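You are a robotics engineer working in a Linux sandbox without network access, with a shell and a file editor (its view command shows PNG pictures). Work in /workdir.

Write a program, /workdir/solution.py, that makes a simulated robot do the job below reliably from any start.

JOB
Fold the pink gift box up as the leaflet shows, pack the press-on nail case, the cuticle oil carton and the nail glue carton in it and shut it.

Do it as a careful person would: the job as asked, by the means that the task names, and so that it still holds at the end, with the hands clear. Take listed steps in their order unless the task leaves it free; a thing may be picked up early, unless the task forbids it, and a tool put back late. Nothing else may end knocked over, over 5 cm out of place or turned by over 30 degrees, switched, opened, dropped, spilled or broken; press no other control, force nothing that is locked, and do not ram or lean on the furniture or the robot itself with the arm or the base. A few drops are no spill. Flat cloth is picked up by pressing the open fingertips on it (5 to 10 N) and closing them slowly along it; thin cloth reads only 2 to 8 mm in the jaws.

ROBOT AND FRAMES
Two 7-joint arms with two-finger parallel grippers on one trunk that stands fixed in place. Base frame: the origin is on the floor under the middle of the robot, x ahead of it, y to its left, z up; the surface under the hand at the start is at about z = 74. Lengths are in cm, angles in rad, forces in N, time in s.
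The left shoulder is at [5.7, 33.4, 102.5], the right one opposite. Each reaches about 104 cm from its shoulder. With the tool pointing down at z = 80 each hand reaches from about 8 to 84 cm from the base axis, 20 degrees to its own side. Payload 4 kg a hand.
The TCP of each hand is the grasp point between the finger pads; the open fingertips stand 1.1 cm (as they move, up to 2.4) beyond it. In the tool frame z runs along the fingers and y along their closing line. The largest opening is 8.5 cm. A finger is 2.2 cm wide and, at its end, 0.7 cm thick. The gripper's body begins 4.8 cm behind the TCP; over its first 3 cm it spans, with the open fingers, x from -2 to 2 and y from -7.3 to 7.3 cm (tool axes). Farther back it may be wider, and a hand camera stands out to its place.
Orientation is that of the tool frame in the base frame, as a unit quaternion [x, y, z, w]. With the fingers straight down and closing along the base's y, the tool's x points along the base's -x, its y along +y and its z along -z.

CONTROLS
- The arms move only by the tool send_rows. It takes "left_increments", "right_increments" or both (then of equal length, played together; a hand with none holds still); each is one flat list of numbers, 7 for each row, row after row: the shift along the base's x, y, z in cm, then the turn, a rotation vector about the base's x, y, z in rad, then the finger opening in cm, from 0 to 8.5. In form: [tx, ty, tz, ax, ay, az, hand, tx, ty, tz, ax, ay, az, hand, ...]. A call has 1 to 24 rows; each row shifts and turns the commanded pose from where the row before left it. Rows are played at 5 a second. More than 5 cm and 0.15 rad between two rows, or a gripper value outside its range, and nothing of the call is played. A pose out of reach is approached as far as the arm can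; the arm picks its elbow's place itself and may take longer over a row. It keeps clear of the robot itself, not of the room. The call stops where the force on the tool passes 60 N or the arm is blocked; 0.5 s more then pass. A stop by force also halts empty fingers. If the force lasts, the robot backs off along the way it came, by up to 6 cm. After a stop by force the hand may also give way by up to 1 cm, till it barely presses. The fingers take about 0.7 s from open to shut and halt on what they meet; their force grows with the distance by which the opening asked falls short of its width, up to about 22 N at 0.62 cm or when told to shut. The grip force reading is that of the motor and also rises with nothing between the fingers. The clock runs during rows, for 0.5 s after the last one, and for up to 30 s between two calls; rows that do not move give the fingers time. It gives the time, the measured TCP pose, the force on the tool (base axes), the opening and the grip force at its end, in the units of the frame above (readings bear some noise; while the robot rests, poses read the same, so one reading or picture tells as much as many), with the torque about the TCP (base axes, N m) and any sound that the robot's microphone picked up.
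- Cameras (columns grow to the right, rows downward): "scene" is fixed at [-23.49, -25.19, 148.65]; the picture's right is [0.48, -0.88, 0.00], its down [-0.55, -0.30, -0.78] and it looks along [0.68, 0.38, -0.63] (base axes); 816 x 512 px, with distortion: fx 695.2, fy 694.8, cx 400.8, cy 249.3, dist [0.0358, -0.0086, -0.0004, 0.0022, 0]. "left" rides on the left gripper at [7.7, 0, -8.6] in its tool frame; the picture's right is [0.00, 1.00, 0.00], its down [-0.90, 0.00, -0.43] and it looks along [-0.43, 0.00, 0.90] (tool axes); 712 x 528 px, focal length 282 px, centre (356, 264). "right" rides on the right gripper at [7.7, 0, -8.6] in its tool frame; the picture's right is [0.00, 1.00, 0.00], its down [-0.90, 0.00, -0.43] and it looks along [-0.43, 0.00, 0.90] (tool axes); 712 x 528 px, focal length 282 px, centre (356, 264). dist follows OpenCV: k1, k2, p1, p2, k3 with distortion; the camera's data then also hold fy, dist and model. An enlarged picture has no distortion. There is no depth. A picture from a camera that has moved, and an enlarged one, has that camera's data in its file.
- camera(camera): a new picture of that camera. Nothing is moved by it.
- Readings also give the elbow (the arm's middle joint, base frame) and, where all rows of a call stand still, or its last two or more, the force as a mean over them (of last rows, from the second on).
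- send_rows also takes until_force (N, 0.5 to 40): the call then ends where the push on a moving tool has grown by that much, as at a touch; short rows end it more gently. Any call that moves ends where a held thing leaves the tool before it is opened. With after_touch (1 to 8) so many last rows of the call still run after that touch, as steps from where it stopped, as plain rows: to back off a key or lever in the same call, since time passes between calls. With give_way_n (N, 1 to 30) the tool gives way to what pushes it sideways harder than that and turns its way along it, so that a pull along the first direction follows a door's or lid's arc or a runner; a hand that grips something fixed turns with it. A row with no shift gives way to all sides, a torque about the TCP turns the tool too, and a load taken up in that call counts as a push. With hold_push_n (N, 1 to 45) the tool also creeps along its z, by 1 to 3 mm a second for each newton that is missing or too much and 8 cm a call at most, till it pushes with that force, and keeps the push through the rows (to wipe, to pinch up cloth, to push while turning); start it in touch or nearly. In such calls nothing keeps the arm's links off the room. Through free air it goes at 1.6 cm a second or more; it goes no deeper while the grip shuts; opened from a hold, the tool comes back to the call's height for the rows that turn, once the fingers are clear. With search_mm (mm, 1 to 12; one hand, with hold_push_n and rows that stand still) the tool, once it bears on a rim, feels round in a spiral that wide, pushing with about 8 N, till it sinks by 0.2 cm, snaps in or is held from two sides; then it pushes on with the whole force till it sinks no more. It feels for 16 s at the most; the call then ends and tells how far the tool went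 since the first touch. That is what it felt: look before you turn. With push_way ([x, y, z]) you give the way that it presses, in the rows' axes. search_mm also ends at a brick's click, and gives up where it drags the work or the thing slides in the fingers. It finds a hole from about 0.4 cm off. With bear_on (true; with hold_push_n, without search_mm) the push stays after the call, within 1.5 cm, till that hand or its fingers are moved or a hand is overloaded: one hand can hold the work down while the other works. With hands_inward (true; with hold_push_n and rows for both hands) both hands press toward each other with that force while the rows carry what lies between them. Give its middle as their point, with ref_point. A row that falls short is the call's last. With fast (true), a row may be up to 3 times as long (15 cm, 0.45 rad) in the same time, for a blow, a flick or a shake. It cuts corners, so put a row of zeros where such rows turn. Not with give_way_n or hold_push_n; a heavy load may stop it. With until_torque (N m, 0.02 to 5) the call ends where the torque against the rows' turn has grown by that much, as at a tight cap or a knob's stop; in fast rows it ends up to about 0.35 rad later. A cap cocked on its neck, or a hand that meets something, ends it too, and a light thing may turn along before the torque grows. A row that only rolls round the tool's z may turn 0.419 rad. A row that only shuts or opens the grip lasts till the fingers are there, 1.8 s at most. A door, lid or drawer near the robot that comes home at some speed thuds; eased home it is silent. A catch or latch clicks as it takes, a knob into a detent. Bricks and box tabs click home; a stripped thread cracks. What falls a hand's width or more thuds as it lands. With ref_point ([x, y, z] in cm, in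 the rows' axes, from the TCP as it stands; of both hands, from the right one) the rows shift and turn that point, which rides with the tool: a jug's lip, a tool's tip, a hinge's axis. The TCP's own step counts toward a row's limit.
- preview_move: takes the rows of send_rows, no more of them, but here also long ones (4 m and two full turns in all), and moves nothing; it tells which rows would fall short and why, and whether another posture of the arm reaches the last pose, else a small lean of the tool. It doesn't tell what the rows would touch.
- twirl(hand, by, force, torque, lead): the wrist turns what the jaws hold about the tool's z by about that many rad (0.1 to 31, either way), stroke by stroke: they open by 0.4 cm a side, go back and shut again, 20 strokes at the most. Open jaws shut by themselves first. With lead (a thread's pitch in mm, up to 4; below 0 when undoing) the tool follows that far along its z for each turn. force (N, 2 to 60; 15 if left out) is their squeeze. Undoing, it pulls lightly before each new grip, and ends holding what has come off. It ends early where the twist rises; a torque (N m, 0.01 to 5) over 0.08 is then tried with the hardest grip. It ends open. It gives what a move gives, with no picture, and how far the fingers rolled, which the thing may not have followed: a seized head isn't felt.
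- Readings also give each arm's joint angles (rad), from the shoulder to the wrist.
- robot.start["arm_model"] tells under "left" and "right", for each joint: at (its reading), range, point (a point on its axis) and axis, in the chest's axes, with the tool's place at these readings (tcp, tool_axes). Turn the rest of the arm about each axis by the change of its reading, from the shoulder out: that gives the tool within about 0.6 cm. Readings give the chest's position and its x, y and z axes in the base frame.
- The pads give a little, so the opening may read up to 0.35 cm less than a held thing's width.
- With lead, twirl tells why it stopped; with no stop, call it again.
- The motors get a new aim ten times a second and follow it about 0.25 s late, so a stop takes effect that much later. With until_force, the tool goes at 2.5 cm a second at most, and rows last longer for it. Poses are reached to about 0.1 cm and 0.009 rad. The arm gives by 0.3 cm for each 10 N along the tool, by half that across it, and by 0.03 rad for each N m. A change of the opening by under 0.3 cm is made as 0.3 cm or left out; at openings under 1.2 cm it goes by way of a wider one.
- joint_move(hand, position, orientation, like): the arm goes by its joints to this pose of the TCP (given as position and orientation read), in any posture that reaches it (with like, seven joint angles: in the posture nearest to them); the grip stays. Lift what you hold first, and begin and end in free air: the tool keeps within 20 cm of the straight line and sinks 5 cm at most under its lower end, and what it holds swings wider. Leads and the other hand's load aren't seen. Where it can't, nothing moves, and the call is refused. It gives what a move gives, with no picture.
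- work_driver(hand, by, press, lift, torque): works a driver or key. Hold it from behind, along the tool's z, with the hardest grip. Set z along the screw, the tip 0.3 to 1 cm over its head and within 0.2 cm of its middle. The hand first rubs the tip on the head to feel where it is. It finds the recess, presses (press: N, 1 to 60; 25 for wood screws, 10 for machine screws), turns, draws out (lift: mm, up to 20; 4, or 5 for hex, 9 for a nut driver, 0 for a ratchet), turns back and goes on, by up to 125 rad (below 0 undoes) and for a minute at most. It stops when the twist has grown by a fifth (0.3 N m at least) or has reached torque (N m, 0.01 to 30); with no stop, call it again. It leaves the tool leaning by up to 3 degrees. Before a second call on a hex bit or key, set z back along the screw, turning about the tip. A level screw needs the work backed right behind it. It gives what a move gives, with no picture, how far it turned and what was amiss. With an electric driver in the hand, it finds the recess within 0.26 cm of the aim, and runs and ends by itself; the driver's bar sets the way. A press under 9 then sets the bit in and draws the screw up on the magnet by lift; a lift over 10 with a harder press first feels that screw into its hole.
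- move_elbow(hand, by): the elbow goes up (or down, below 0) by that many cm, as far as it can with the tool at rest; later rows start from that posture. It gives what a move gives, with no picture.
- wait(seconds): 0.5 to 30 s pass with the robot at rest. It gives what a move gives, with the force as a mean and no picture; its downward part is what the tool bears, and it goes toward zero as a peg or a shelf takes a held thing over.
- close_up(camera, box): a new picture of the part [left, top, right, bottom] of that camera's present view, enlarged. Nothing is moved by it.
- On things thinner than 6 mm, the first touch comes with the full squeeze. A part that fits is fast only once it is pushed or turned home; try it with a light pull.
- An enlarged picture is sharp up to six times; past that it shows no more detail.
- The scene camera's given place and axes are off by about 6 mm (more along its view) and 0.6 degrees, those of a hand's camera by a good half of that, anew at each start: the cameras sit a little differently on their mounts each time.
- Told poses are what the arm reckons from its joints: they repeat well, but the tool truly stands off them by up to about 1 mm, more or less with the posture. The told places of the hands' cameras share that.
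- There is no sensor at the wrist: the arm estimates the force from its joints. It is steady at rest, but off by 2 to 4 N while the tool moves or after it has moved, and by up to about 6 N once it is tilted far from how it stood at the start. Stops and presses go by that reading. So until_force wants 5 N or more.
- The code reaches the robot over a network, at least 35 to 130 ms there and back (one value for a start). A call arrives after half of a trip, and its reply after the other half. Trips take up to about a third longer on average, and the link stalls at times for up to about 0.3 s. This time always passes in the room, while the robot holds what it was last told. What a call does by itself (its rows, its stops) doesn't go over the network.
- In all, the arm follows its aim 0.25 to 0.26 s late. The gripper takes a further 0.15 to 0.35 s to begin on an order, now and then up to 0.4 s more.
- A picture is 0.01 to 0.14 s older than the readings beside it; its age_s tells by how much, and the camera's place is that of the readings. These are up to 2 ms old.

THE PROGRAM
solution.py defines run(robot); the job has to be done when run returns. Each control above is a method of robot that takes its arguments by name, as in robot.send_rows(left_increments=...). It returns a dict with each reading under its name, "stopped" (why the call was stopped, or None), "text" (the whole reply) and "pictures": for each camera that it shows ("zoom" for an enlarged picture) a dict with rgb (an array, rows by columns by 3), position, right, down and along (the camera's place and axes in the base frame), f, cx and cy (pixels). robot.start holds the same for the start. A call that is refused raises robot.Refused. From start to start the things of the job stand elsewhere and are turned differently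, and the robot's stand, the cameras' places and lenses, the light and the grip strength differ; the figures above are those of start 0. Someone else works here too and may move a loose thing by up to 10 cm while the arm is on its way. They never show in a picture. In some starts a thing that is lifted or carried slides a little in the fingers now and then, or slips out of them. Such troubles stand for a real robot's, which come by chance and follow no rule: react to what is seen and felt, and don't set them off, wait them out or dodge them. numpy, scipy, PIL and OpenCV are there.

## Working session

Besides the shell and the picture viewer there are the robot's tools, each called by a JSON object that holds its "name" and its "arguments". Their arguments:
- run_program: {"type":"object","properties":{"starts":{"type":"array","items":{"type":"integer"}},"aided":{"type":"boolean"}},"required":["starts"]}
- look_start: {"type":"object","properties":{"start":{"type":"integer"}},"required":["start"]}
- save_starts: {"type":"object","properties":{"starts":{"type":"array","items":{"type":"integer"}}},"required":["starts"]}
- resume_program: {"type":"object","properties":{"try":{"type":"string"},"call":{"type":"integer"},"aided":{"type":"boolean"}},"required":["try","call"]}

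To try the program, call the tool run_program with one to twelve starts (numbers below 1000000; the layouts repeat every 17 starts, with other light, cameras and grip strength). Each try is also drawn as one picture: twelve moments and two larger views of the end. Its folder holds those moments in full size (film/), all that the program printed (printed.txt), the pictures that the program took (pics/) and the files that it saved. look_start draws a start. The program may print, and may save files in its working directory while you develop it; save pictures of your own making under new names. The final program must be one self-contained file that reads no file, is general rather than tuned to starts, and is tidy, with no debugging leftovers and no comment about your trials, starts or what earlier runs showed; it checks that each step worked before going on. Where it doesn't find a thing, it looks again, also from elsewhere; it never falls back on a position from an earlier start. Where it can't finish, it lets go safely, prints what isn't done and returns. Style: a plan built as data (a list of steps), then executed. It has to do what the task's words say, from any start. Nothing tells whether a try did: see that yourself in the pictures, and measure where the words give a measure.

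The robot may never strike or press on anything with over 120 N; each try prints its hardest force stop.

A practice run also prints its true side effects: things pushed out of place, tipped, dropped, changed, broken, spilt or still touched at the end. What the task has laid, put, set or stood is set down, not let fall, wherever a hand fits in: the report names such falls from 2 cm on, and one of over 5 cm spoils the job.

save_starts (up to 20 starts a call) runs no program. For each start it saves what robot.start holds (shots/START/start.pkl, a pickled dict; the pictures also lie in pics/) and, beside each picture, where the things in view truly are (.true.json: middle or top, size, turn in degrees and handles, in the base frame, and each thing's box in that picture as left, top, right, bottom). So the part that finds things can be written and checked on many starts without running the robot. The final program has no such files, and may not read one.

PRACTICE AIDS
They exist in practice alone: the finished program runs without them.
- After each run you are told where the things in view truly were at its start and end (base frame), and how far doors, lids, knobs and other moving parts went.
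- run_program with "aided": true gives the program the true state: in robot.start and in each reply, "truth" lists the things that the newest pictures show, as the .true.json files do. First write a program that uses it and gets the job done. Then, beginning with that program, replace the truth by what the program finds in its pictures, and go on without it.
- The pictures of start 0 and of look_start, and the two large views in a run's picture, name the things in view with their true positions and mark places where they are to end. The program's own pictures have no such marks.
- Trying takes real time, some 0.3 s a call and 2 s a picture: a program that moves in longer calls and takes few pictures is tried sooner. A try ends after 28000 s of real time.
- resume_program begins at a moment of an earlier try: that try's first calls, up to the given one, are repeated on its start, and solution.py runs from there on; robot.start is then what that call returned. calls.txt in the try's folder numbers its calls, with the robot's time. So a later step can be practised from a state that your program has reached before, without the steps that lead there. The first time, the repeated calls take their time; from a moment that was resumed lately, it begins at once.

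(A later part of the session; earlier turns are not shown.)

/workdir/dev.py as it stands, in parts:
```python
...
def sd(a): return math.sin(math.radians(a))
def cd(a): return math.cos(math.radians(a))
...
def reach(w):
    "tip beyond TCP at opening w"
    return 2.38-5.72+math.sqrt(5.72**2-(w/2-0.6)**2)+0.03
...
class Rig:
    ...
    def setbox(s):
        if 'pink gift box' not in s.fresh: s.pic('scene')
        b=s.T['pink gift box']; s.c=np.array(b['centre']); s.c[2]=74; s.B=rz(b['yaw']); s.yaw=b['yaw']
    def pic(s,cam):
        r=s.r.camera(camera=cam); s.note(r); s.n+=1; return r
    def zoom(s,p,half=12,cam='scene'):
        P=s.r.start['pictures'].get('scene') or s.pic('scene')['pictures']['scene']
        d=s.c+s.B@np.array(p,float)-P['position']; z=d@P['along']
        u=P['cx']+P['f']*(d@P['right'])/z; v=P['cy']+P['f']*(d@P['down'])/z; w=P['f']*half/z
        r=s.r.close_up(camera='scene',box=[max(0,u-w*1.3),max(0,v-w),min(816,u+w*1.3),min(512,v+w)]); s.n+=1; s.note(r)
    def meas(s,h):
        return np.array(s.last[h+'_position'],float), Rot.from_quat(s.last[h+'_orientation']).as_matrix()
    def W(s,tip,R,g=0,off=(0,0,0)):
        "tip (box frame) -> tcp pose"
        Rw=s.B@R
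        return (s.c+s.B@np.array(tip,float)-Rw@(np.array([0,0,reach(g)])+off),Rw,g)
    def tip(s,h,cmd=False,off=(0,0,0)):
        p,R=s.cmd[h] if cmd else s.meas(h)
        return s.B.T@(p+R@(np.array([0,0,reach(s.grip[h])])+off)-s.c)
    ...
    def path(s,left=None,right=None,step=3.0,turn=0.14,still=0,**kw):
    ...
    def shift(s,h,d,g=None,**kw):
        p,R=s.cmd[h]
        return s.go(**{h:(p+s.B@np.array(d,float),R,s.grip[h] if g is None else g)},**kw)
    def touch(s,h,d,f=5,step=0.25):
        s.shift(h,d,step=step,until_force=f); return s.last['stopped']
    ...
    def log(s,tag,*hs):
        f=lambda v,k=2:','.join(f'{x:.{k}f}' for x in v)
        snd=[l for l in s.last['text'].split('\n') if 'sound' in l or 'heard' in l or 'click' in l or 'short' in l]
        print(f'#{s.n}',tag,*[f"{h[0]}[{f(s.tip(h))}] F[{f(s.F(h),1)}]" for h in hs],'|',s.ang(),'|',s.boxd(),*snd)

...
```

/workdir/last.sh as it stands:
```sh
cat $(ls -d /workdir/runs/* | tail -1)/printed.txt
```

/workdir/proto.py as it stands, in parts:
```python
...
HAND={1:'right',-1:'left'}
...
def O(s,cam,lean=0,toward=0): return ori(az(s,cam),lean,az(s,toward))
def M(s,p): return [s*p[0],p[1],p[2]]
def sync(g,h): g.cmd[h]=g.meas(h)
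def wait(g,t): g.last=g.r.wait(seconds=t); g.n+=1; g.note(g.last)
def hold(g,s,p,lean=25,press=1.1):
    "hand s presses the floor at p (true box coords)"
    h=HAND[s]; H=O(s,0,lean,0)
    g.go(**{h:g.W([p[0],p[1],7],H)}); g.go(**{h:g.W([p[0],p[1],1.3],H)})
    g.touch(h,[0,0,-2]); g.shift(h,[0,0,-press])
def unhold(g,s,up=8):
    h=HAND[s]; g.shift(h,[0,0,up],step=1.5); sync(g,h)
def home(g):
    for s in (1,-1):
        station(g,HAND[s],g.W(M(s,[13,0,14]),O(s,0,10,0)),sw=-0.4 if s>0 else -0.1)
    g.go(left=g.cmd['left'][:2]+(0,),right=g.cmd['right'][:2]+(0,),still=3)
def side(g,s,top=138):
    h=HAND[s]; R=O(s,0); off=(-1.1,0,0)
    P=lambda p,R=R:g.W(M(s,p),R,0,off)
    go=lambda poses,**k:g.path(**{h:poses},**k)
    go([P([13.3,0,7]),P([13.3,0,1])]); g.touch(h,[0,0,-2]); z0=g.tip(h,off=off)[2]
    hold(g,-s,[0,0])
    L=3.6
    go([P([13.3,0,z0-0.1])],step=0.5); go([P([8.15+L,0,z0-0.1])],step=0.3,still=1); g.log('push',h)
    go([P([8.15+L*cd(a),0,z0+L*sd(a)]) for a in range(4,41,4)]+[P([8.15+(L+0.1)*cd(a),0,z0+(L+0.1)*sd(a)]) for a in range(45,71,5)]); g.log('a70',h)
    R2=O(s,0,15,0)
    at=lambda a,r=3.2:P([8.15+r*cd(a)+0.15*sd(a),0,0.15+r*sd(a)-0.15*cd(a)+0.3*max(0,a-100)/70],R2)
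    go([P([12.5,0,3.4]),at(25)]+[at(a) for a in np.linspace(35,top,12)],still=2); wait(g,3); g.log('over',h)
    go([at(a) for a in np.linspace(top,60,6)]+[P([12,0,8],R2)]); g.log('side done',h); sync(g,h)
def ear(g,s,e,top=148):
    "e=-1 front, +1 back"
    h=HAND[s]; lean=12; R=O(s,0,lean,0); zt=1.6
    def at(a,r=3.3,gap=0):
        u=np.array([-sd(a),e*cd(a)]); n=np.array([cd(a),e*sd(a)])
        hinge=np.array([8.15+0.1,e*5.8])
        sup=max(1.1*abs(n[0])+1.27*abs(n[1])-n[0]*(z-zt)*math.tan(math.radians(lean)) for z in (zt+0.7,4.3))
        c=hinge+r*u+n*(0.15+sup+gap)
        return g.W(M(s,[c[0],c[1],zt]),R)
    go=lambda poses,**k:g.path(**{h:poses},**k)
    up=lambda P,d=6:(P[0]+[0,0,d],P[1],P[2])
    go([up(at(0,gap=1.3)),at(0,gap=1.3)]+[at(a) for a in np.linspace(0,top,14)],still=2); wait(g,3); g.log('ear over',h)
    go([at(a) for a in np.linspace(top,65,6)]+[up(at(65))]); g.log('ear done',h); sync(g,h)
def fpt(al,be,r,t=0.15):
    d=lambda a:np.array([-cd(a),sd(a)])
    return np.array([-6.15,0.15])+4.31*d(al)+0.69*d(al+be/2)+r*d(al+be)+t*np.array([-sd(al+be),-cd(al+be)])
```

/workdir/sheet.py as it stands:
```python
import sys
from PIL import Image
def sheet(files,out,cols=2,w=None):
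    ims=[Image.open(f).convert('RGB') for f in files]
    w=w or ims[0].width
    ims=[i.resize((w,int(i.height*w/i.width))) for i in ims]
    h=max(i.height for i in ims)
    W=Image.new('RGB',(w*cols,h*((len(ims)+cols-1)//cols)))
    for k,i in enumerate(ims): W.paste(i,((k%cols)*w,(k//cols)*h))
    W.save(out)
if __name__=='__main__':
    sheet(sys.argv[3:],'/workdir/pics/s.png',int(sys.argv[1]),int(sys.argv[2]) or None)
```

View /workdir/pics/s.png

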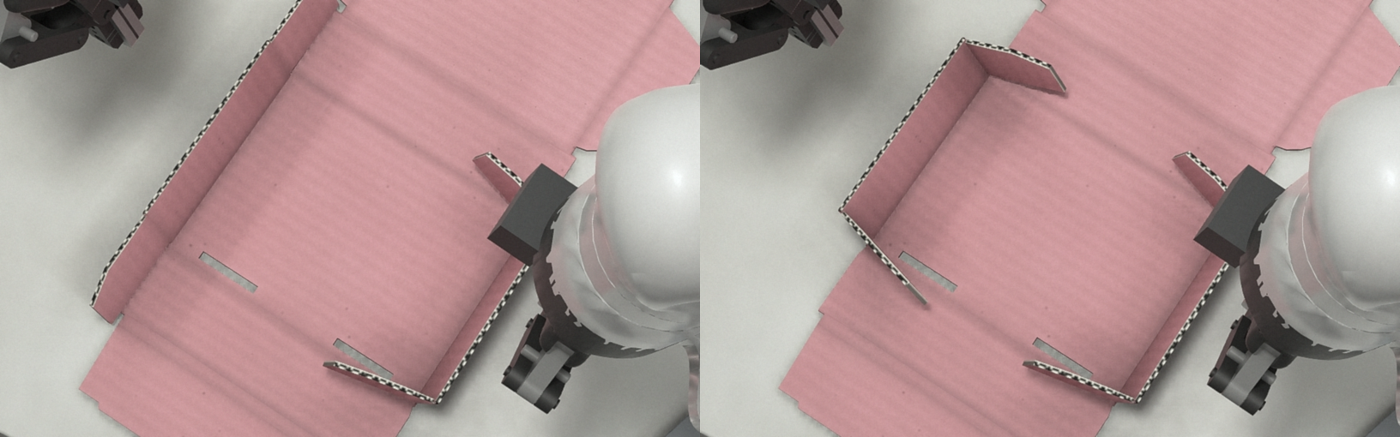

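```bash
cd /workdir; cat >> proto.py <<'E'
def curl(g,s=1):
    h=HAND[s]; R=O(s,90); off=(1.1,0,0); X=1.8
    P=lambda y,z,R=R,X=X:g.W(M(s,[X,y,z]),R,0,off)
    go=lambda poses,**k:g.path(**{h:poses},**k)
    go([P(-16.4,8),P(-16.4,1)]); g.touch(h,[0,0,-2]); z0=g.tip(h,off=off)[2]
    hold(g,-s,[-3.5*s,2])
    L=3.6
    go([P(-16.4,z0-0.1)],step=0.5); go([P(-11.15-L,z0-0.1)],step=0.3,still=1); g.log('push',h)
    go([P(-11.15-L*cd(a),z0+L*sd(a)) for a in range(4,41,4)]); g.log('a40',h)
    go([P(-11.15-(L+0.2)*cd(a),z0+(L+0.2)*sd(a)) for a in range(45,61,5)]); g.log('a60',h)
    for al in (10,20,30,45,60,75,90):
        y,z=fpt(al,60,3.7-min(al,40)/40*0.5)
        go([P(y,z)],step=0.6); g.log(f'al{al}',h)
    g.zoom([0,-5,3])
E
cat > solution.py <<'E'
from sys import path; path.insert(0,'/workdir')
from proto import *
def run(robot):
    g=Rig(robot); g.pic('scene')
    curl(g)
E
```

```text
(no output)
```

{"name": "resume_program", "arguments": {"try": "runs/015_start11", "call": 56, "aided": true}}

```text
start 11: the program ran to its end; ended at 153 s after 20 calls; force stops 0; side effects: nail box is still touched; picture: runs/016_start11/film.png
truly, at the start (base frame, cm): pink gift box middle [37.3, 3.8, 74.1], turned -98.0 degrees; press-on nail case middle [46.6, -30.1, 75.6], turned 156.0 degrees; pink gift box inside top [37.5, 3.8, 74.3], turned -98.0 degrees; cuticle oil carton middle [39.3, -26.8, 75.8], turned 66.0 degrees; nail glue carton middle [33.1, -24.0, 75.6], turned 66.0 degrees; pink gift box left lid wing middle [54.8, 10.7, 74.1], turned to 0.0 degrees (shut 90.0, open 0.0); pink gift box lid middle [53.3, 1.6, 74.1], turned to -0.0 degrees (shut 90.0, open 0.0); pink gift box left back ear middle [46.9, 12.9, 74.1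], turned to 0.0 degrees (shut 90.0, open 0.0); pink gift box back wall middle [45.5, 2.7, 74.1], turned to -0.0 degrees (shut 90.0, open 0.0); pink gift box lid flap middle [60.5, 0.5, 74.1], turned to 0.0 degrees (shut 90.0, open 0.0); pink gift box right lid wing middle [52.2, -7.7, 74.1], turned to 0.0 degrees (shut 90.0, open 0.0); pink gift box left side middle [38.7, 14.0, 74.1], turned to 0.0 degrees (shut 90.0, open 0.0); pink gift box right back ear middle [44.0, -7.5, 74.1], turned to 0.0 degrees (shut 90.0, open 0.0); pink gift box right side middle [35.8, -6.4, 74.1], turned to 0.0 degrees (shut 90.0, open 0.0); pink gift box left front ear middle [30.3, 15.2, 74.1], turned to -0.0 degrees (shut 90.0, open 0.0); pink gift box front wall middle [29.0, 5.0, 74.1], turned to -0.0 degrees (shut 90.0, open 0.0)
truly, at the end (base frame, cm): pink gift box middle [38.0, 3.8, 74.1], turned -97.0 degrees; press-on nail case middle [46.6, -30.1, 75.6], turned 156.0 degrees; pink gift box inside top [38.1, 3.8, 74.3], turned -97.0 degrees; cuticle oil carton middle [39.3, -26.8, 75.8], turned 66.0 degrees; nail glue carton middle [33.1, -24.0, 75.6], turned 66.0 degrees; pink gift box left back ear middle [45.1, 9.5, 76.9], turned to 76.8 degrees (shut 90.0, open 0.0); pink gift box left side middle [39.1, 12.5, 76.2], turned to 71.8 degrees (shut 90.0, open 0.0); pink gift box right front ear middle [30.8, -1.7, 77.0], turned to 76.6 degrees (shut 90.0, open 0.0); pink gift box back wall middle [46.2, 2.7, 74.1], turned to 0.2 degrees (shut 90.0, open 0.0); pink gift box left front ear middle [32.3, 10.9, 77.0], turned to 75.1 degrees (shut 90.0, open 0.0); pink gift box front wall middle [29.7, 4.8, 74.2], turned to -0.0 degrees (shut 90.0, open 0.0); pink gift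 box wall top middle [27.2, 5.1, 74.2], turned to 9.6 degrees (shut 90.0, open 0.0); pink gift box right side middle [36.9, -5.0, 76.2], turned to 71.1 degrees (shut 90.0, open 0.0); pink gift box right back ear middle [43.4, -3.5, 76.9], turned to 77.2 degrees (shut 90.0, open 0.0); pink gift box inner wall middle [24.8, 5.4, 74.6], turned to -0.4 degrees (shut 90.0, open 0.0); pink gift box lid middle [54.0, 1.8, 74.2], turned to -0.1 degrees (shut 90.0, open 0.0)
truly, parts that move: pink gift box left lid wing turns from 90 (shut) to 0 (open) degrees: 0 at the start, 0 to 0 on the way, -0 at the end; pink gift box lid turns from 90 (shut) to 0 (open) degrees: -0 at the start, -0.1 to -0 on the way, -0.1 at the end; pink gift box left back ear turns from 90 (shut) to 0 (open) degrees: 0 at the start, 0 to 133.9 on the way, 76.8 at the end; pink gift box back wall turns from 90 (shut) to 0 (open) degrees: -0 at the start, -0 to 0.2 on the way, 0.2 at the end; pink gift box lid flap turns from 90 (shut) to 0 (open) degrees: 0 at the start, 0 to 0 on the way, 0 at the end; pink gift box right lid wing turns from 90 (shut) to 0 (open) degrees: 0 at the start, 0 to 0 on the way, 0 at the end; pink gift box left side turns from 90 (shut) to 0 (open) degrees: 0 at the start, 0 to 133.1 on the way, 71.8 at the end; pink gift box right back ear turns from 90 (shut) to 0 (open) degrees: 0 at the start, 0 to 135 on the way, 77.2 at the end
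#9 push r[1.87,-16.36,0.02] F[3.7,-8.5,3.2] | Ls=72 Rs=71 Lfe=75 Rfe=77 Lbe=77 Rbe=77 | box -0.0,0.1,0.1,0 t0
#10 a40 r[2.05,-15.67,2.28] F[4.9,-10.6,1.9] | Ls=72 Rs=71 Lfe=75 Rfe=77 Lbe=77 Rbe=77 fw=7 wt=8 iw=7 | box 0.0,0.4,0.1,1 t0
#11 a60 r[2.10,-14.82,3.31] F[5.3,-11.2,4.9] | Ls=72 Rs=71 Lfe=75 Rfe=77 Lbe=77 Rbe=77 fw=5 wt=20 iw=15 | box 0.0,0.6,0.1,1 t0
#12 al10 r[1.86,-13.40,4.60] F[0.4,-2.0,2.2] | Ls=72 Rs=71 Lfe=75 Rfe=77 Lbe=77 Rbe=77 wt=10 | box 0.0,0.6,0.1,1 t0
#13 al20 r[1.86,-12.52,5.55] F[1.2,-1.1,2.4] | Ls=72 Rs=71 Lfe=75 Rfe=77 Lbe=77 Rbe=77 wt=10 | box 0.0,0.6,0.1,1 t0
#14 al30 r[1.87,-11.53,6.27] F[1.9,-1.1,1.4] | Ls=72 Rs=71 Lfe=75 Rfe=77 Lbe=77 Rbe=77 wt=10 | box 0.0,0.6,0.1,1 t0
#15 al45 r[1.82,-9.79,6.98] F[1.2,-0.4,0.3] | Ls=72 Rs=71 Lfe=75 Rfe=77 Lbe=77 Rbe=77 wt=10 | box 0.0,0.6,0.1,1 t0
#16 al60 r[1.81,-7.94,7.41] F[1.9,-1.2,0.8] | Ls=72 Rs=71 Lfe=75 Rfe=77 Lbe=77 Rbe=77 wt=10 | box 0.0,0.6,0.1,1 t0
#17 al75 r[1.89,-6.09,7.32] F[2.2,-0.6,0.5] | Ls=72 Rs=71 Lfe=75 Rfe=77 Lbe=77 Rbe=77 wt=10 | box 0.0,0.6,0.1,1 t0
#18 al90 r[1.86,-4.25,6.78] F[2.8,0.6,-0.2] | Ls=72 Rs=71 Lfe=75 Rfe=77 Lbe=77 Rbe=77 wt=10 | box 0.0,0.6,0.1,1 t0
```

```bash
cd /workdir; cat > clear.py <<'E'
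import numpy as np, itertools
from dev import reach
def boxes(w):
    "tool-frame boxes (x0,x1,y0,y1,z0,z1), z from the TCP"
    t=reach(w); B=[]
    for s in (1,-1):
        def add(hx,y0,y1,z0,z1): B.append((-hx,hx,*sorted((s*y0,s*y1)),z0,z1))
        add(1.1,w/2,w/2+0.55,t-0.7,t); add(1.1,w/2,w/2+1.27,t-3.75,t-0.7)
        k=6.3+1.5*w/8.5; a=w/2+3.0
        add(1.35,w/2,a,t-5.2,t-3.75); add(1.5,w/2*0.6,(a+k)/2+0.5,(t-5.2-5.2)/2,t-5.2); add(1.9,0,k,-7.2,min(-4.8,(t-10.4)/2))
    B+=[(-1.9,1.9,-4.6,4.6,-10.1,-4.8),(-3.7,3.7,-2.6,2.6,-30,-10.1),(-2.6,2.6,-3.7,3.7,-30,-10.1),(-5.4,-3.1,-1.7,1.7,-11.9,-8.3),(6.4,9.8,-1.5,1.5,-11.5,-8.3),(3.4,7.9,-4.5,4.5,-16.5,-13.9)]
    return np.array(B)
def pts(w):
    return np.vstack([np.array(list(itertools.product(*[np.linspace(b[2*i],b[2*i+1],2+int((b[2*i+1]-b[2*i])/1.2)) for i in range(3)]))) for b in boxes(w)])
def dist(P,pose):
    p,R,w=pose; Q=(P-p)@R; B=boxes(w)
    d=np.maximum(B[None,:,0::2]-Q[:,None],Q[:,None]-B[None,:,1::2])
    return (np.linalg.norm(np.maximum(d,0),axis=2)+np.minimum(d.max(2),0)).min()
def gap(a,b):
    return min(dist(pts(a[2])@a[1].T+a[0],b),dist(pts(b[2])@b[1].T+b[0],a))
E
python - <<'E'
s=open('/workdir/proto.py').read()
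i=s.index('def curl')
s=s[:i]+'''def hold2(g,s,p,R,press=1.2):
    h=HAND[s]
    g.go(**{h:g.W([p[0],p[1],9],R)}); g.go(**{h:g.W([p[0],p[1],1.3],R)})
    g.touch(h,[0,0,-2]); g.shift(h,[0,0,-press])
def gp(g):
    from clear import gap
    return f"gap {gap(g.meas('left')+(g.grip['left'],),g.meas('right')+(g.grip['right'],)):.1f}"
def curl(g,s=1):
    h=HAND[s]; R=O(s,90); off=(1.1,0,0); X=2.0
    P=lambda y,z,R=R,X=X:g.W(M(s,[X,y,z]),R,0,off)
    go=lambda poses,**k:g.path(**{h:poses},**k)
    go([P(-16.4,8),P(-16.4,1)]); g.touch(h,[0,0,-2]); z0=g.tip(h,off=off)[2]
    hold2(g,-s,[-1*s,-0.5],O(-s,90,25,70)); g.log('held '+gp(g),HAND[-s])
    L=3.6
    go([P(-16.4,z0-0.1)],step=0.5); go([P(-11.15-L,z0-0.1)],step=0.3,still=1); g.log('push',h)
    go([P(-11.15-L*cd(a),z0+L*sd(a)) for a in range(4,41,4)]); g.log('a40',h)
    for y,z in ((-13.3,2.8),(-12.6,3.1),(-12,3.3),(-11.2,3.6)):
        go([P(y,z)],step=0.3); g.log('in',h)
    R2=O(s,90,20,-90)
    for al in (15,30,45,60,75,90):
        y,z=fpt(al,90-al*0.5,2.8)
        go([P(y,z,R2)],step=0.6); g.log(f'al{al} '+gp(g),h)
    g.zoom([0,-5,3])
'''
open('/workdir/proto.py','w').write(s)
E
```

```text
(no output)
```

{"name": "resume_program", "arguments": {"try": "runs/015_start11", "call": 56, "aided": true}}

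```text
start 11: the program ran to its end; ended at 156 s after 22 calls; force stops 0; side effects: nail box is still touched; nail box inner is still touched; picture: runs/017_start11/film.png
truly, at the start (base frame, cm): pink gift box middle [37.3, 3.8, 74.1], turned -98.0 degrees; press-on nail case middle [46.6, -30.1, 75.6], turned 156.0 degrees; pink gift box inside top [37.5, 3.8, 74.3], turned -98.0 degrees; cuticle oil carton middle [39.3, -26.8, 75.8], turned 66.0 degrees; nail glue carton middle [33.1, -24.0, 75.6], turned 66.0 degrees; pink gift box left lid wing middle [54.8, 10.7, 74.1], turned to 0.0 degrees (shut 90.0, open 0.0); pink gift box lid middle [53.3, 1.6, 74.1], turned to -0.0 degrees (shut 90.0, open 0.0); pink gift box left back ear middle [46.9, 12.9, 74.1], turned to 0.0 degrees (shut 90.0, open 0.0); pink gift box back wall middle [45.5, 2.7, 74.1], turned to -0.0 degrees (shut 90.0, open 0.0); pink gift box lid flap middle [60.5, 0.5, 74.1], turned to 0.0 degrees (shut 90.0, open 0.0); pink gift box right lid wing middle [52.2, -7.7, 74.1], turned to 0.0 degrees (shut 90.0, open 0.0); pink gift box left side middle [38.7, 14.0, 74.1], turned to 0.0 degrees (shut 90.0, open 0.0); pink gift box right back ear middle [44.0, -7.5, 74.1], turned to 0.0 degrees (shut 90.0, open 0.0); pink gift box right side middle [35.8, -6.4, 74.1], turned to 0.0 degrees (shut 90.0, open 0.0); pink gift box left front ear middle [30.3, 15.2, 74.1], turned to -0.0 degrees (shut 90.0, open 0.0); pink gift box front wall middle [29.0, 5.0, 74.1], turned to -0.0 degrees (shut 90.0, open 0.0)
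truly, at the end (base frame, cm): pink gift box middle [38.0, 3.7, 74.1], turned -98.0 degrees; press-on nail case middle [46.6, -30.1, 75.6], turned 156.0 degrees; pink gift box inside top [38.2, 3.7, 74.3], turned -98.0 degrees; cuticle oil carton middle [39.3, -26.8, 75.8], turned 66.0 degrees; nail glue carton middle [33.1, -24.0, 75.6], turned 66.0 degrees; pink gift box inner wall middle [32.3, 4.5, 80.2], turned to 49.5 degrees (shut 90.0, open 0.0); pink gift box wall top middle [30.6, 4.7, 78.6], turned to 20.3 degrees (shut 90.0, open 0.0); pink gift box front wall middle [31.2, 4.6, 76.2], turned to 72.4 degrees (shut 90.0, open 0.0); pink gift box right front ear middle [31.0, -1.7, 77.1], turned to 82.5 degrees (shut 90.0, open 0.0); pink gift box left side middle [39.2, 12.5, 76.2], turned to 70.3 degrees (shut 90.0, open 0.0); pink gift box left back ear middle [45.2, 9.4, 77.0], turned to 76.8 degrees (shut 90.0, open 0.0); pink gift box left front ear middle [32.7, 10.8, 77.1], turned to 82.5 degrees (shut 90.0, open 0.0); pink gift box back wall middle [46.2, 2.6, 74.1], turned to 0.1 degrees (shut 90.0, open 0.0); pink gift box right back ear middle [43.4, -3.7, 77.0], turned to 77.2 degrees (shut 90.0, open 0.0); pink gift box right side middle [36.8, -5.1, 76.2], turned to 70.2 degrees (shut 90.0, open 0.0); pink gift box lid middle [54.0, 1.6, 74.2], turned to -0.1 degrees (shut 90.0, open 0.0)
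truly, parts that move: pink gift box left lid wing turns from 90 (shut) to 0 (open) degrees: 0 at the start, 0 to 0 on the way, -0 at the end; pink gift box lid turns from 90 (shut) to 0 (open) degrees: -0 at the start, -0.1 to -0 on the way, -0.1 at the end; pink gift box left back ear turns from 90 (shut) to 0 (open) degrees: 0 at the start, 0 to 76.8 on the way, 76.8 at the end; pink gift box back wall turns from 90 (shut) to 0 (open) degrees: -0 at the start, -0 to 0.1 on the way, 0.1 at the end; pink gift box lid flap turns from 90 (shut) to 0 (open) degrees: 0 at the start, 0 to 0 on the way, 0 at the end; pink gift box right lid wing turns from 90 (shut) to 0 (open) degrees: 0 at the start, 0 to 0 on the way, 0 at the end; pink gift box left side turns from 90 (shut) to 0 (open) degrees: 0 at the start, 0 to 71.8 on the way, 70.3 at the end; pink gift box right back ear turns from 90 (shut) to 0 (open) degrees: 0 at the start, 0 to 77.2 on the way, 77.2 at the end
#7 held gap 6.7 l[-1.04,-0.47,0.66] F[-3.1,-4.5,26.5] | Ls=72 Rs=71 Lfe=75 Rfe=77 Lbe=77 Rbe=77 | box 0.0,0.0,0.1,0 t0
#9 push r[2.04,-16.30,0.04] F[2.0,-8.3,4.9] | Ls=72 Rs=71 Lfe=75 Rfe=77 Lbe=77 Rbe=77 | box -0.0,0.1,0.1,0 t0
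#10 a40 r[2.16,-15.69,2.26] F[3.4,-10.8,2.3] | Ls=72 Rs=71 Lfe=75 Rfe=77 Lbe=77 Rbe=77 fw=7 wt=8 iw=8 | box 0.0,0.4,0.1,0 t0
#11 in r[2.21,-15.26,2.80] F[4.3,-15.5,3.8] | Ls=72 Rs=71 Lfe=75 Rfe=77 Lbe=77 Rbe=77 fw=6 wt=13 iw=12 | box 0.1,0.5,0.1,0 t0
#12 in r[2.18,-14.56,3.26] F[4.9,-15.4,7.4] | Ls=72 Rs=71 Lfe=75 Rfe=77 Lbe=77 Rbe=77 wt=25 iw=21 | box 0.1,0.6,0.1,0 t0
#13 in r[2.06,-13.81,3.70] F[4.6,-12.2,11.1] | Ls=72 Rs=71 Lfe=75 Rfe=77 Lbe=77 Rbe=77 wt=26 iw=34 | box 0.1,0.6,0.1,0 t0
#14 in r[2.06,-12.67,4.09] F[3.8,-8.6,13.4] | Ls=72 Rs=71 Lfe=75 Rfe=77 Lbe=77 Rbe=77 wt=18 iw=60 | box 0.1,0.6,0.1,0 t0
#15 al15 gap 6.9 r[2.05,-11.59,4.21] F[2.1,-2.9,-1.1] | Ls=72 Rs=71 Lfe=75 Rfe=77 Lbe=77 Rbe=77 fw=16 wt=21 iw=51 | box 0.1,0.6,0.1,0 t0
#16 al30 gap 6.7 r[2.00,-10.77,5.32] F[2.4,-3.4,-0.7] | Ls=72 Rs=71 Lfe=75 Rfe=77 Lbe=77 Rbe=77 fw=26 wt=21 iw=50 | box 0.1,0.6,0.1,0 t0
#17 al45 gap 6.2 r[2.01,-9.55,6.22] F[3.5,-2.6,0.9] | Ls=72 Rs=71 Lfe=75 Rfe=77 Lbe=77 Rbe=77 fw=37 wt=21 iw=50 | box 0.1,0.6,0.1,0 t0
#18 al60 gap 5.6 r[2.05,-8.18,6.69] F[1.7,-2.5,1.9] | Ls=72 Rs=71 Lfe=75 Rfe=77 Lbe=77 Rbe=77 fw=49 wt=21 iw=50 | box 0.1,0.6,0.1,0 t0
#19 al75 gap 5.2 r[1.99,-6.64,7.00] F[3.2,-2.9,-0.1] | Ls=71 Rs=71 Lfe=78 Rfe=78 Lbe=77 Rbe=77 fw=61 wt=20 iw=49 | box 0.1,0.6,0.1,0 t0
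#20 al90 gap 3.9 r[2.03,-5.11,6.88] F[3.1,-1.4,1.8] | Ls=70 Rs=70 Lfe=83 Rfe=82 Lbe=77 Rbe=77 fw=73 wt=20 iw=50 | box 0.1,0.6,0.1,0 t0
```

```bash
cd /workdir; cat >> proto.py <<'E'
def rebox(g,cam='scene'):
    g.pic(cam); g.setbox()
def roll(g,s=1,X=4.5):
    h=HAND[s]; R=O(s,0,5,0)
    go=lambda poses,**k:g.path(**{h:poses},**k)
    def P(y,z,w): return g.W([s*X,y-w/2,z],R,w)   # y: inner face of the rear finger
    go([P(-13,10,6),P(-12.5,6.5,6)],still=2); g.log('pre '+gp(g),h)
    for al,be in ((45,40),(60,55),(75,65),(90,70),(90,90),(90,105),(90,120)):
        y,z=fpt(al,be,3.0); y-=0.55*min(1,max(0,(100-al-be+90)/30))
        go([P(y,z,6)],step=0.6); g.log(f'{al},{be} '+gp(g),h)
    for be in (120,135,150,160,170,180):
        y,z=fpt(90,be,3.0); w=max(y+6.3,0.9)
        go([P(y,z,w)],step=0.6,still=2); g.log(f'{be} w{w:.1f} {g.last[h+"_grip_width"]} {g.last[h+"_grip_force"]} '+gp(g),h)
    print(g.last['text'][-400:])
    g.zoom([0,-5,3])
    go([P(-4.3,1.3,3)],still=2); g.log('open',h); g.shift(h,[0,0,8]); g.log('up',h);g.shift(h,[10*s,0,0]); g.zoom([0,-5,3])
E
cat > solution.py <<'E'
from sys import path; path.insert(0,'/workdir')
from proto import *
def run(robot):
    g=Rig(robot); g.grip={'left':0,'right':0}; g.pic('scene'); g.log('start','left','right')
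    g.shift('right',[0,-8,2]); g.log('rel','right')
    roll(g)
E
```

```text
(no output)
```

{"name": "resume_program", "arguments": {"try": "runs/017_start11", "call": 77, "aided": true}}

```text
start 11: the program ran to its end; ended at 182 s after 21 calls; force stops 0; side effects: nail box is still touched; picture: runs/018_start11/film.png
truly, at the start (base frame, cm): pink gift box middle [37.3, 3.8, 74.1], turned -98.0 degrees; press-on nail case middle [46.6, -30.1, 75.6], turned 156.0 degrees; pink gift box inside top [37.5, 3.8, 74.3], turned -98.0 degrees; cuticle oil carton middle [39.3, -26.8, 75.8], turned 66.0 degrees; nail glue carton middle [33.1, -24.0, 75.6], turned 66.0 degrees; pink gift box left lid wing middle [54.8, 10.7, 74.1], turned to 0.0 degrees (shut 90.0, open 0.0); pink gift box lid middle [53.3, 1.6, 74.1], turned to -0.0 degrees (shut 90.0, open 0.0); pink gift box left back ear middle [46.9, 12.9, 74.1], turned to 0.0 degrees (shut 90.0, open 0.0); pink gift box back wall middle [45.5, 2.7, 74.1], turned to -0.0 degrees (shut 90.0, open 0.0); pink gift box lid flap middle [60.5, 0.5, 74.1], turned to 0.0 degrees (shut 90.0, open 0.0); pink gift box right lid wing middle [52.2, -7.7, 74.1], turned to 0.0 degrees (shut 90.0, open 0.0); pink gift box left side middle [38.7, 14.0, 74.1], turned to 0.0 degrees (shut 90.0, open 0.0); pink gift box right back ear middle [44.0, -7.5, 74.1], turned to 0.0 degrees (shut 90.0, open 0.0); pink gift box right side middle [35.8, -6.4, 74.1], turned to 0.0 degrees (shut 90.0, open 0.0); pink gift box left front ear middle [30.3, 15.2, 74.1], turned to -0.0 degrees (shut 90.0, open 0.0); pink gift box front wall middle [29.0, 5.0, 74.1], turned to -0.0 degrees (shut 90.0, open 0.0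)
truly, at the end (base frame, cm): pink gift box middle [38.0, 3.7, 74.1], turned -98.0 degrees; press-on nail case middle [46.6, -30.1, 75.6], turned 156.0 degrees; pink gift box inside top [38.1, 3.7, 74.3], turned -98.0 degrees; cuticle oil carton middle [39.3, -26.8, 75.8], turned 66.0 degrees; nail glue carton middle [33.1, -24.0, 75.6], turned 66.0 degrees; pink gift box left side middle [39.2, 12.5, 76.2], turned to 70.3 degrees (shut 90.0, open 0.0); pink gift box left back ear middle [45.2, 9.4, 77.0], turned to 76.8 degrees (shut 90.0, open 0.0); pink gift box back wall middle [46.2, 2.6, 74.1], turned to 0.1 degrees (shut 90.0, open 0.0); pink gift box left front ear middle [32.4, 10.9, 77.1], turned to 75.1 degrees (shut 90.0, open 0.0); pink gift box front wall middle [29.9, 4.8, 75.1], turned to 27.0 degrees (shut 90.0, open 0.0); pink gift box right back ear middle [43.4, -3.7, 77.0], turned to 77.2 degrees (shut 90.0, open 0.0); pink gift box right side middle [36.8, -5.1, 76.2], turned to 70.1 degrees (shut 90.0, open 0.0); pink gift box right front ear middle [30.7, -1.8, 77.1], turned to 76.7 degrees (shut 90.0, open 0.0); pink gift box wall top middle [27.8, 5.1, 76.3], turned to 9.4 degrees (shut 90.0, open 0.0); pink gift box inner wall middle [26.6, 5.2, 78.4], turned to 27.8 degrees (shut 90.0, open 0.0); pink gift box lid middle [53.9, 1.6, 74.2], turned to -0.1 degrees (shut 90.0, open 0.0)
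truly, parts that move: pink gift box left lid wing turns from 90 (shut) to 0 (open) degrees: 0 at the start, 0 to 0 on the way, -0 at the end; pink gift box lid turns from 90 (shut) to 0 (open) degrees: -0 at the start, -0.1 to -0 on the way, -0.1 at the end; pink gift box left back ear turns from 90 (shut) to 0 (open) degrees: 0 at the start, 0 to 76.8 on the way, 76.8 at the end; pink gift box back wall turns from 90 (shut) to 0 (open) degrees: -0 at the start, -0 to 0.1 on the way, 0.1 at the end; pink gift box lid flap turns from 90 (shut) to 0 (open) degrees: 0 at the start, 0 to 0 on the way, 0 at the end; pink gift box right lid wing turns from 90 (shut) to 0 (open) degrees: 0 at the start, 0 to 0 on the way, 0 at the end; pink gift box left side turns from 90 (shut) to 0 (open) degrees: 0 at the start, 0 to 71.8 on the way, 70.3 at the end; pink gift box right back ear turns from 90 (shut) to 0 (open) degrees: 0 at the start, 0 to 77.2 on the way, 77.2 at the end
x 0.0,0.0,0.1,0 t0
#4 45,40 gap 6.3 r[4.45,-13.41,6.69] F[1.1,0.3,0.4] | Ls=70 Rs=70 Lfe=75 Rfe=77 Lbe=77 Rbe=77 fw=27 wt=9 iw=28 | box 0.0,0.0,0.1,0 t0
#5 60,55 gap 4.9 r[4.49,-10.70,7.26] F[1.7,0.5,1.1] | Ls=70 Rs=70 Lfe=75 Rfe=77 Lbe=77 Rbe=77 fw=27 wt=9 iw=28 | box 0.0,0.0,0.1,0 t0
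#6 75,65 gap 3.0 r[4.49,-8.40,6.92] F[1.0,-0.4,-1.5] | Ls=70 Rs=70 Lfe=75 Rfe=77 Lbe=77 Rbe=77 fw=27 wt=9 iw=28 | box 0.0,0.0,0.1,0 t0
#7 90,70 gap 0.9 r[4.53,-6.51,6.07] F[0.2,-0.5,1.0] | Ls=70 Rs=70 Lfe=75 Rfe=77 Lbe=77 Rbe=77 fw=27 wt=9 iw=28 | box 0.0,0.0,0.1,0 t0
#8 90,90 gap -0.1 r[4.49,-5.85,5.00] F[0.7,0.3,1.3] | Ls=70 Rs=70 Lfe=75 Rfe=77 Lbe=77 Rbe=77 fw=27 wt=9 iw=28 | box 0.0,0.0,0.1,0 t0
#9 90,105 gap -0.5 r[4.49,-5.68,4.16] F[-0.8,-0.2,1.6] | Ls=70 Rs=70 Lfe=75 Rfe=77 Lbe=77 Rbe=77 fw=27 wt=9 iw=28 | box 0.0,0.0,0.1,0 t0
#10 90,120 gap -0.4 r[4.49,-5.84,3.35] F[-1.6,0.1,0.8] | Ls=70 Rs=70 Lfe=75 Rfe=77 Lbe=77 Rbe=77 fw=27 wt=9 iw=28 | box 0.0,0.0,0.1,0 t0
#11 120 w3.4 3.5 0.0 gap -0.5 r[4.49,-4.60,3.31] F[0.5,0.5,0.1] | Ls=70 Rs=70 Lfe=75 Rfe=87 Lbe=77 Rbe=77 fw=27 wt=9 iw=28 | box 0.0,0.0,0.1,0 t0
#12 135 w3.0 3.08 0.2 gap -0.7 r[4.47,-4.79,2.65] F[0.3,0.2,1.8] | Ls=70 Rs=70 Lfe=75 Rfe=87 Lbe=77 Rbe=77 fw=27 wt=9 iw=28 | box 0.0,0.0,0.1,0 t0
#13 150 w2.4 2.47 0.1 gap -0.8 r[4.48,-5.07,2.01] F[0.4,-0.5,0.3] | Ls=70 Rs=70 Lfe=75 Rfe=87 Lbe=77 Rbe=77 fw=27 wt=9 iw=28 | box 0.0,0.0,0.1,0 t0
#14 160 w2.0 1.98 0.2 gap -0.6 r[4.50,-5.29,1.69] F[1.8,-0.4,0.1] | Ls=70 Rs=70 Lfe=75 Rfe=87 Lbe=77 Rbe=77 fw=27 wt=9 iw=28 | box 0.0,0.0,0.1,0 t0
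#15 170 w1.5 1.48 0.3 gap -0.3 r[4.57,-5.55,1.51] F[2.1,-0.9,0.2] | Ls=70 Rs=70 Lfe=75 Rfe=87 Lbe=77 Rbe=77 fw=27 wt=9 iw=28 | box 0.0,0.0,0.1,0 t0
#16 180 w1.0 0.95 0.4 gap -0.1 r[4.51,-5.78,1.40] F[2.5,-0.5,0.2] | Ls=70 Rs=70 Lfe=75 Rfe=87 Lbe=77 Rbe=77 fw=27 wt=9 iw=28 | box 0.0,0.0,0.1,0 t0
]
right_mean force: [-0.87, -2.29, 0.03]
right_moment: [0.39, -0.11, 0.25]
right_grip_width: 0.95
right_grip_force: 0.4
right_joint angles: [0.866, 0.632, -0.002, 2.026, -0.12, 0.415, -2.466]
right_elbow: [22.5, -14.39, 136.41]
right joints allow a turn about the tool's z of: [1.571, -6.283]
chest position: [-0.0, 0.01, 102.47]
chest axes: [[1.0, 0.0, 0.0003], [0.0, 1.0, 0.0], [-0.0003, 0.0, 1.0]]
#18 open r[4.50,-5.79,1.23] F[3.2,-0.9,0.8] | Ls=70 Rs=70 Lfe=75 Rfe=77 Lbe=77 Rbe=77 fw=27 wt=9 iw=28 | box 0.0,0.0,0.1,0 t0
#19 up r[4.56,-5.79,9.26] F[0.5,-0.8,1.7] | Ls=70 Rs=70 Lfe=75 Rfe=77 Lbe=77 Rbe=77 fw=27 wt=9 iw=28 | box 0.0,0.0,0.1,0 t0
```

```bash
cd /workdir; python - <<'E'
s=open('/workdir/proto.py').read()
s=s.replace("def side(g,s,top=138)","def side(g,s,top=147)").replace("def ear(g,s,e,top=148)","def ear(g,s,e,top=160)")
s=s.replace("hinge=np.array([8.15+0.1,e*5.8])","hinge=np.array([8.15+0.4,e*5.8])")
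s=s.replace("go([at(a) for a in np.linspace(top,65,6)]+[up(at(65))])","go([at(a) for a in np.linspace(top,70,6)]+[at(65,gap=1),up(at(65,gap=1))])")
a=s.index("    for y,z in ((-13.3"); b=s.index("def rebox")
s=s[:a]+'''    go([P(y,z) for y,z in ((-13.3,2.85),(-12.6,3.25),(-12,3.55),(-11.2,3.8))],step=0.4); g.log('in',h)
    R2=O(s,90,20,-90); R3=O(s,90,10,-90)
    sh=g.tip(HAND[-s])[1]-hy; print('holder shift',sh)
    go([P(*(fpt(al,70,2.6)+[0.6,0]),R2) for al in (15,30,45,60,75,90)],step=0.6); g.log('wall '+gp(g),h)
    go([P(*(fpt(90,be,2.6)+[0.6,0]),R2) for be in (85,100,115)],step=0.6); wait(g,3); g.log('over '+gp(g),h)
    go([P(*(fpt(al,be,2.6)+[0.6,0]),R2) for al,be in ((90,90),(70,70),(45,50))]+[P(-14,8,R2)]); g.log('rel '+gp(g),h); sync(g,h)
'''+s[b:]
s=s.replace("g.log('held '+gp(g),HAND[-s])","g.log('held '+gp(g),HAND[-s]); hy=g.tip(HAND[-s])[1]").replace("hold2(g,-s,[-1*s,-0.5]","hold2(g,-s,[-2*s,0]")
s=s.replace("go([P(-13,10,6),P(-12.5,6.5,6)],still=2)","go([P(-14,9,6),P(-14,5,6)],still=2)").replace("((45,40),(60,55)","((30,40),(45,50),(60,55)")
open('/workdir/proto.py','w').write(s)
E
cat > solution.py <<'E'
from sys import path; path.insert(0,'/workdir')
from proto import *
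def run(robot):
    g=Rig(robot)
    def apart(): g.go(left=g.W([-13,0,14],O(-1,0,10,0)),right=g.W([13,0,14],O(1,0,10,0)))
    home(g); g.pic('scene')
    side(g,-1); unhold(g,1); apart(); g.pic('scene')
    side(g,1)
    ear(g,1,-1); ear(g,1,1); unhold(g,-1); apart()
    hold(g,1,[1,0]); ear(g,-1,-1); ear(g,-1,1); unhold(g,1); apart(); rebox(g); g.log('ears')
    curl(g); g.setbox(); roll(g)
E
```

```text
(no output)
```

{"name": "run_program", "arguments": {"starts": [11], "aided": true}}

```text
start 11: the program ran to its end; ended at 188 s after 88 calls; force stops 0; side effects: nail box is still touched; picture: runs/019_start11/film.png
truly, at the start (base frame, cm): pink gift box middle [37.3, 3.8, 74.1], turned -98.0 degrees; press-on nail case middle [46.6, -30.1, 75.6], turned 156.0 degrees; pink gift box inside top [37.5, 3.8, 74.3], turned -98.0 degrees; cuticle oil carton middle [39.3, -26.8, 75.8], turned 66.0 degrees; nail glue carton middle [33.1, -24.0, 75.6], turned 66.0 degrees; pink gift box left lid wing middle [54.8, 10.7, 74.1], turned to 0.0 degrees (shut 90.0, open 0.0); pink gift box lid middle [53.3, 1.6, 74.1], turned to -0.0 degrees (shut 90.0, open 0.0); pink gift box left back ear middle [46.9, 12.9, 74.1], turned to 0.0 degrees (shut 90.0, open 0.0); pink gift box back wall middle [45.5, 2.7, 74.1], turned to -0.0 degrees (shut 90.0, open 0.0); pink gift box lid flap middle [60.5, 0.5, 74.1], turned to 0.0 degrees (shut 90.0, open 0.0); pink gift box right lid wing middle [52.2, -7.7, 74.1], turned to 0.0 degrees (shut 90.0, open 0.0); pink gift box left side middle [38.7, 14.0, 74.1], turned to 0.0 degrees (shut 90.0, open 0.0); pink gift box right back ear middle [44.0, -7.5, 74.1], turned to 0.0 degrees (shut 90.0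, open 0.0); pink gift box right side middle [35.8, -6.4, 74.1], turned to 0.0 degrees (shut 90.0, open 0.0); pink gift box left front ear middle [30.3, 15.2, 74.1], turned to -0.0 degrees (shut 90.0, open 0.0); pink gift box front wall middle [29.0, 5.0, 74.1], turned to -0.0 degrees (shut 90.0, open 0.0)
truly, at the end (base frame, cm): pink gift box middle [37.9, 3.6, 74.1], turned -97.0 degrees; press-on nail case middle [46.6, -30.1, 75.6], turned 156.0 degrees; pink gift box inside top [38.1, 3.6, 74.3], turned -97.0 degrees; cuticle oil carton middle [39.3, -26.8, 75.8], turned 66.0 degrees; nail glue carton middle [33.1, -24.0, 75.6], turned 66.0 degrees; pink gift box left back ear middle [44.6, 9.0, 76.7], turned to 86.1 degrees (shut 90.0, open 0.0); pink gift box left side middle [39.0, 12.1, 76.3], turned to 78.9 degrees (shut 90.0, open 0.0); pink gift box left front ear middle [32.7, 10.2, 76.8], turned to 85.7 degrees (shut 90.0, open 0.0); pink gift box back wall middle [46.2, 2.6, 74.1], turned to 0.0 degrees (shut 90.0, open 0.0); pink gift box front wall middle [30.5, 4.5, 75.9], turned to 52.7 degrees (shut 90.0, open 0.0); pink gift box right back ear middle [43.1, -3.3, 76.7], turned to 85.9 degrees (shut 90.0, open 0.0); pink gift box wall top middle [29.1, 4.7, 77.9], turned to 15.8 degrees (shut 90.0, open 0.0); pink gift box inner wall middle [29.5, 4.6, 80.3], turned to 34.4 degrees (shut 90.0, open 0.0); pink gift box right front ear middle [31.2, -1.6, 76.8], turned to 85.7 degrees (shut 90.0, open 0.0); pink gift box right side middle [36.9, -4.9, 76.3], turned to 78.9 degrees (shut 90.0, open 0.0); pink gift box lid middle [54.0, 1.6, 74.2], turned to -0.0 degrees (shut 90.0, open 0.0)
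truly, parts that move: pink gift box left lid wing turns from 90 (shut) to 0 (open) degrees: 0 at the start, 0 to 0 on the way, -0 at the end; pink gift box lid turns from 90 (shut) to 0 (open) degrees: -0 at the start, -0.1 to -0 on the way, -0 at the end; pink gift box left back ear turns from 90 (shut) to 0 (open) degrees: 0 at the start, -8.3 to 149.7 on the way, 86.1 at the end; pink gift box back wall turns from 90 (shut) to 0 (open) degrees: -0 at the start, -0 to 0.2 on the way, 0 at the end; pink gift box lid flap turns from 90 (shut) to 0 (open) degrees: 0 at the start, 0 to 0 on the way, 0 at the end; pink gift box right lid wing turns from 90 (shut) to 0 (open) degrees: 0 at the start, 0 to 0 on the way, -0 at the end; pink gift box left side turns from 90 (shut) to 0 (open) degrees: 0 at the start, 0 to 138.4 on the way, 78.9 at the end; pink gift box right back ear turns from 90 (shut) to 0 (open) degrees: 0 at the start, -10.1 to 149 on the way, 85.9 at the end
box 0.0,0.0,0.1,0 t0
#72 60,55 gap 6.0 r[4.40,-10.77,7.44] F[0.3,-0.4,1.0] | Ls=78 Rs=78 Lfe=86 Rfe=86 Lbe=86 Rbe=86 fw=71 wt=17 iw=25 | box 0.0,0.0,0.1,0 t0
#73 75,65 gap 3.7 r[4.41,-8.46,7.11] F[0.3,-0.5,1.1] | Ls=78 Rs=78 Lfe=88 Rfe=88 Lbe=86 Rbe=86 fw=85 wt=20 iw=28 | box 0.0,0.0,0.1,0 t0
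#74 90,70 gap 1.7 r[4.41,-6.53,6.27] F[-0.3,-1.9,2.1] | Ls=78 Rs=78 Lfe=99 Rfe=99 Lbe=86 Rbe=86 fw=92 wt=27 iw=36 | box 0.0,0.0,0.1,0 t0
#75 90,90 gap 0.9 r[4.40,-5.82,5.41] F[-1.4,-1.7,3.3] | Ls=78 Rs=78 Lfe=99 Rfe=99 Lbe=86 Rbe=86 fw=92 wt=31 iw=45 | box 0.0,0.0,0.1,0 t0
#76 90,105 gap 0.5 r[4.37,-5.53,4.56] F[-0.7,0.0,5.4] | Ls=78 Rs=78 Lfe=92 Rfe=92 Lbe=86 Rbe=86 fw=87 wt=34 iw=56 | box 0.0,0.0,0.1,0 t0
#77 90,120 gap 0.4 r[4.29,-5.43,3.89] F[-0.3,3.8,8.0] | Ls=79 Rs=79 Lfe=88 Rfe=88 Lbe=86 Rbe=86 fw=84 wt=34 iw=63 | box 0.0,0.0,0.1,0 t0
#78 120 w3.4 4.07 5.0 gap 0.4 r[4.40,-4.66,3.78] F[0.5,-4.3,7.2] | Ls=79 Rs=79 Lfe=100 Rfe=100 Lbe=86 Rbe=86 fw=92 wt=31 iw=57 | box 0.0,0.0,0.1,0 t0
#79 135 w3.0 3.69 5.7 gap 0.3 r[4.34,-5.06,3.21] F[-0.7,-5.2,12.8] | Ls=79 Rs=79 Lfe=101 Rfe=102 Lbe=86 Rbe=86 fw=92 wt=28 iw=50 | box 0.0,0.0,0.1,0 t0
#80 150 w2.4 3.53 6.6 gap 0.3 r[4.31,-5.24,2.69] F[0.2,-4.1,13.6] | Ls=79 Rs=79 Lfe=97 Rfe=97 Lbe=86 Rbe=86 fw=92 wt=28 iw=53 | box 0.0,0.0,0.1,0 t0
#81 160 w2.0 3.57 7.4 gap 0.3 r[4.28,-5.33,2.43] F[1.6,-1.7,12.8] | Ls=79 Rs=79 Lfe=93 Rfe=93 Lbe=86 Rbe=86 fw=90 wt=29 iw=57 | box 0.0,0.0,0.1,0 t0
#82 170 w1.5 3.65 6.9 gap 0.3 r[4.28,-5.37,2.17] F[1.7,0.3,12.7] | Ls=79 Rs=79 Lfe=92 Rfe=92 Lbe=86 Rbe=86 fw=89 wt=30 iw=60 | box 0.0,0.0,0.1,0 t0
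#83 180 w1.0 3.69 6.4 gap 0.5 r[4.28,-5.65,2.00] F[0.3,1.0,12.0] | Ls=79 Rs=79 Lfe=88 Rfe=88 Lbe=86 Rbe=86 fw=85 wt=32 iw=64 | box 0.0,0.0,0.1,0 t0
2.0]
right_mean force: [1.0, -0.44, 11.93]
right_moment: [0.22, 0.0, 0.1]
right_grip_width: 3.69
right_grip_force: 6.4
right_joint angles: [0.873, 0.614, 0.017, 2.028, -0.161, 0.426, -2.412]
right_elbow: [22.0, -14.7, 136.79]
right joints allow a turn about the tool's z of: [1.571, -6.283]
chest position: [-0.03, -0.02, 102.49]
chest axes: [[1.0, 0.0, 0.0003], [0.0, 1.0, 0.0], [-0.0003, 0.0, 1.0]]
#85 open r[4.29,-5.69,1.87] F[0.4,1.3,10.9] | Ls=79 Rs=79 Lfe=88 Rfe=88 Lbe=86 Rbe=86 fw=85 wt=33 iw=66 | box 0.0,0.0,0.1,0 t0
STOP stopped in row 3 (right hand): the held thing left the tool; the commanded pose is now the measured one
#86 up r[4.52,-5.89,6.89] F[1.0,-3.0,0.2] | Ls=79 Rs=79 Lfe=87 Rfe=87 Lbe=86 Rbe=86 fw=80 wt=21 iw=43 | box 0.0,0.0,0.1,0 t0
```

```bash
cd /workdir; sh last.sh | sed -n '17,30p' | cut -c1-170; python sheet.py 2 700 $(ls runs/019_start11/pics/*zoom.png | tail -2)
```

```text
#54 ears | Ls=74 Rs=74 Lfe=86 Rfe=86 Lbe=86 Rbe=86 | box 0.0,0.0,0.1,0 t0
#60 held gap 7.8 l[-2.06,0.12,0.64] F[-3.7,-4.4,26.0] | Ls=74 Rs=74 Lfe=86 Rfe=86 Lbe=86 Rbe=86 | box 0.0,0.0,0.1,0 t0
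#62 push r[2.03,-16.35,0.04] F[1.8,-6.7,4.9] | Ls=74 Rs=74 Lfe=86 Rfe=86 Lbe=86 Rbe=86 | box 0.1,0.1,0.1,0 t0
#63 a40 r[2.20,-15.68,2.29] F[3.8,-12.4,3.5] | Ls=74 Rs=74 Lfe=86 Rfe=86 Lbe=86 Rbe=86 fw=6 wt=9 iw=8 | box 0.2,0.3,0.1,1 t0
#64 in r[1.98,-12.53,3.82] F[1.6,-5.4,1.8] | Ls=74 Rs=74 Lfe=86 Rfe=86 Lbe=86 Rbe=86 fw=5 wt=24 iw=51 | box 0.1,0.5,0.1,1 t0
holder shift 0.47102944261841323
#65 wall gap 3.6 r[1.97,-3.75,5.82] F[1.4,0.4,4.0] | Ls=75 Rs=75 Lfe=100 Rfe=99 Lbe=86 Rbe=86 fw=93 wt=21 iw=45 | box 0.1,0.5,0.1,1 t0
#67 over gap 3.4 r[1.94,-3.39,5.50] F[9.6,-0.8,43.3] | Ls=78 Rs=78 Lfe=107 Rfe=107 Lbe=86 Rbe=86 fw=94 wt=37 iw=41 | box 0.1,0.5,0.1,1 t0
#68 rel gap 12.3 r[2.09,-15.06,7.61] F[0.4,1.6,0.9] | Ls=78 Rs=78 Lfe=86 Rfe=86 Lbe=86 Rbe=86 fw=52 wt=16 iw=24 | box 0.1,0.5,0.1,1 t0
#69 pre gap 10.5 r[4.50,-17.01,5.00] F[2.2,-0.2,0.1] | Ls=78 Rs=78 Lfe=86 Rfe=86 Lbe=86 Rbe=86 fw=52 wt=16 iw=24 | box 0.0,0.0,0.1,0 t0
#70 30,40 gap 8.8 r[4.42,-15.06,5.64] F[0.8,-1.4,0.0] | Ls=78 Rs=78 Lfe=86 Rfe=86 Lbe=86 Rbe=86 fw=52 wt=16 iw=24 | box 0.0,0.0,0.1,0 t0
#71 45,50 gap 7.3 r[4.42,-12.86,6.91] F[-0.7,-0.7,-0.3] | Ls=78 Rs=78 Lfe=86 Rfe=86 Lbe=86 Rbe=86 fw=57 wt=16 iw=24 | box 0.0,0.0,0.1,0 t0
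#72 60,55 gap 6.0 r[4.40,-10.77,7.44] F[0.3,-0.4,1.0] | Ls=78 Rs=78 Lfe=86 Rfe=86 Lbe=86 Rbe=86 fw=71 wt=17 iw=25 | box 0.0,0.0,0.1,0 t0
#73 75,65 gap 3.7 r[4.41,-8.46,7.11] F[0.3,-0.5,1.1] | Ls=78 Rs=78 Lfe=88 Rfe=88 Lbe=86 Rbe=86 fw=85 wt=20 iw=28 | box 0.0,0.0,0.1,0 t0
```

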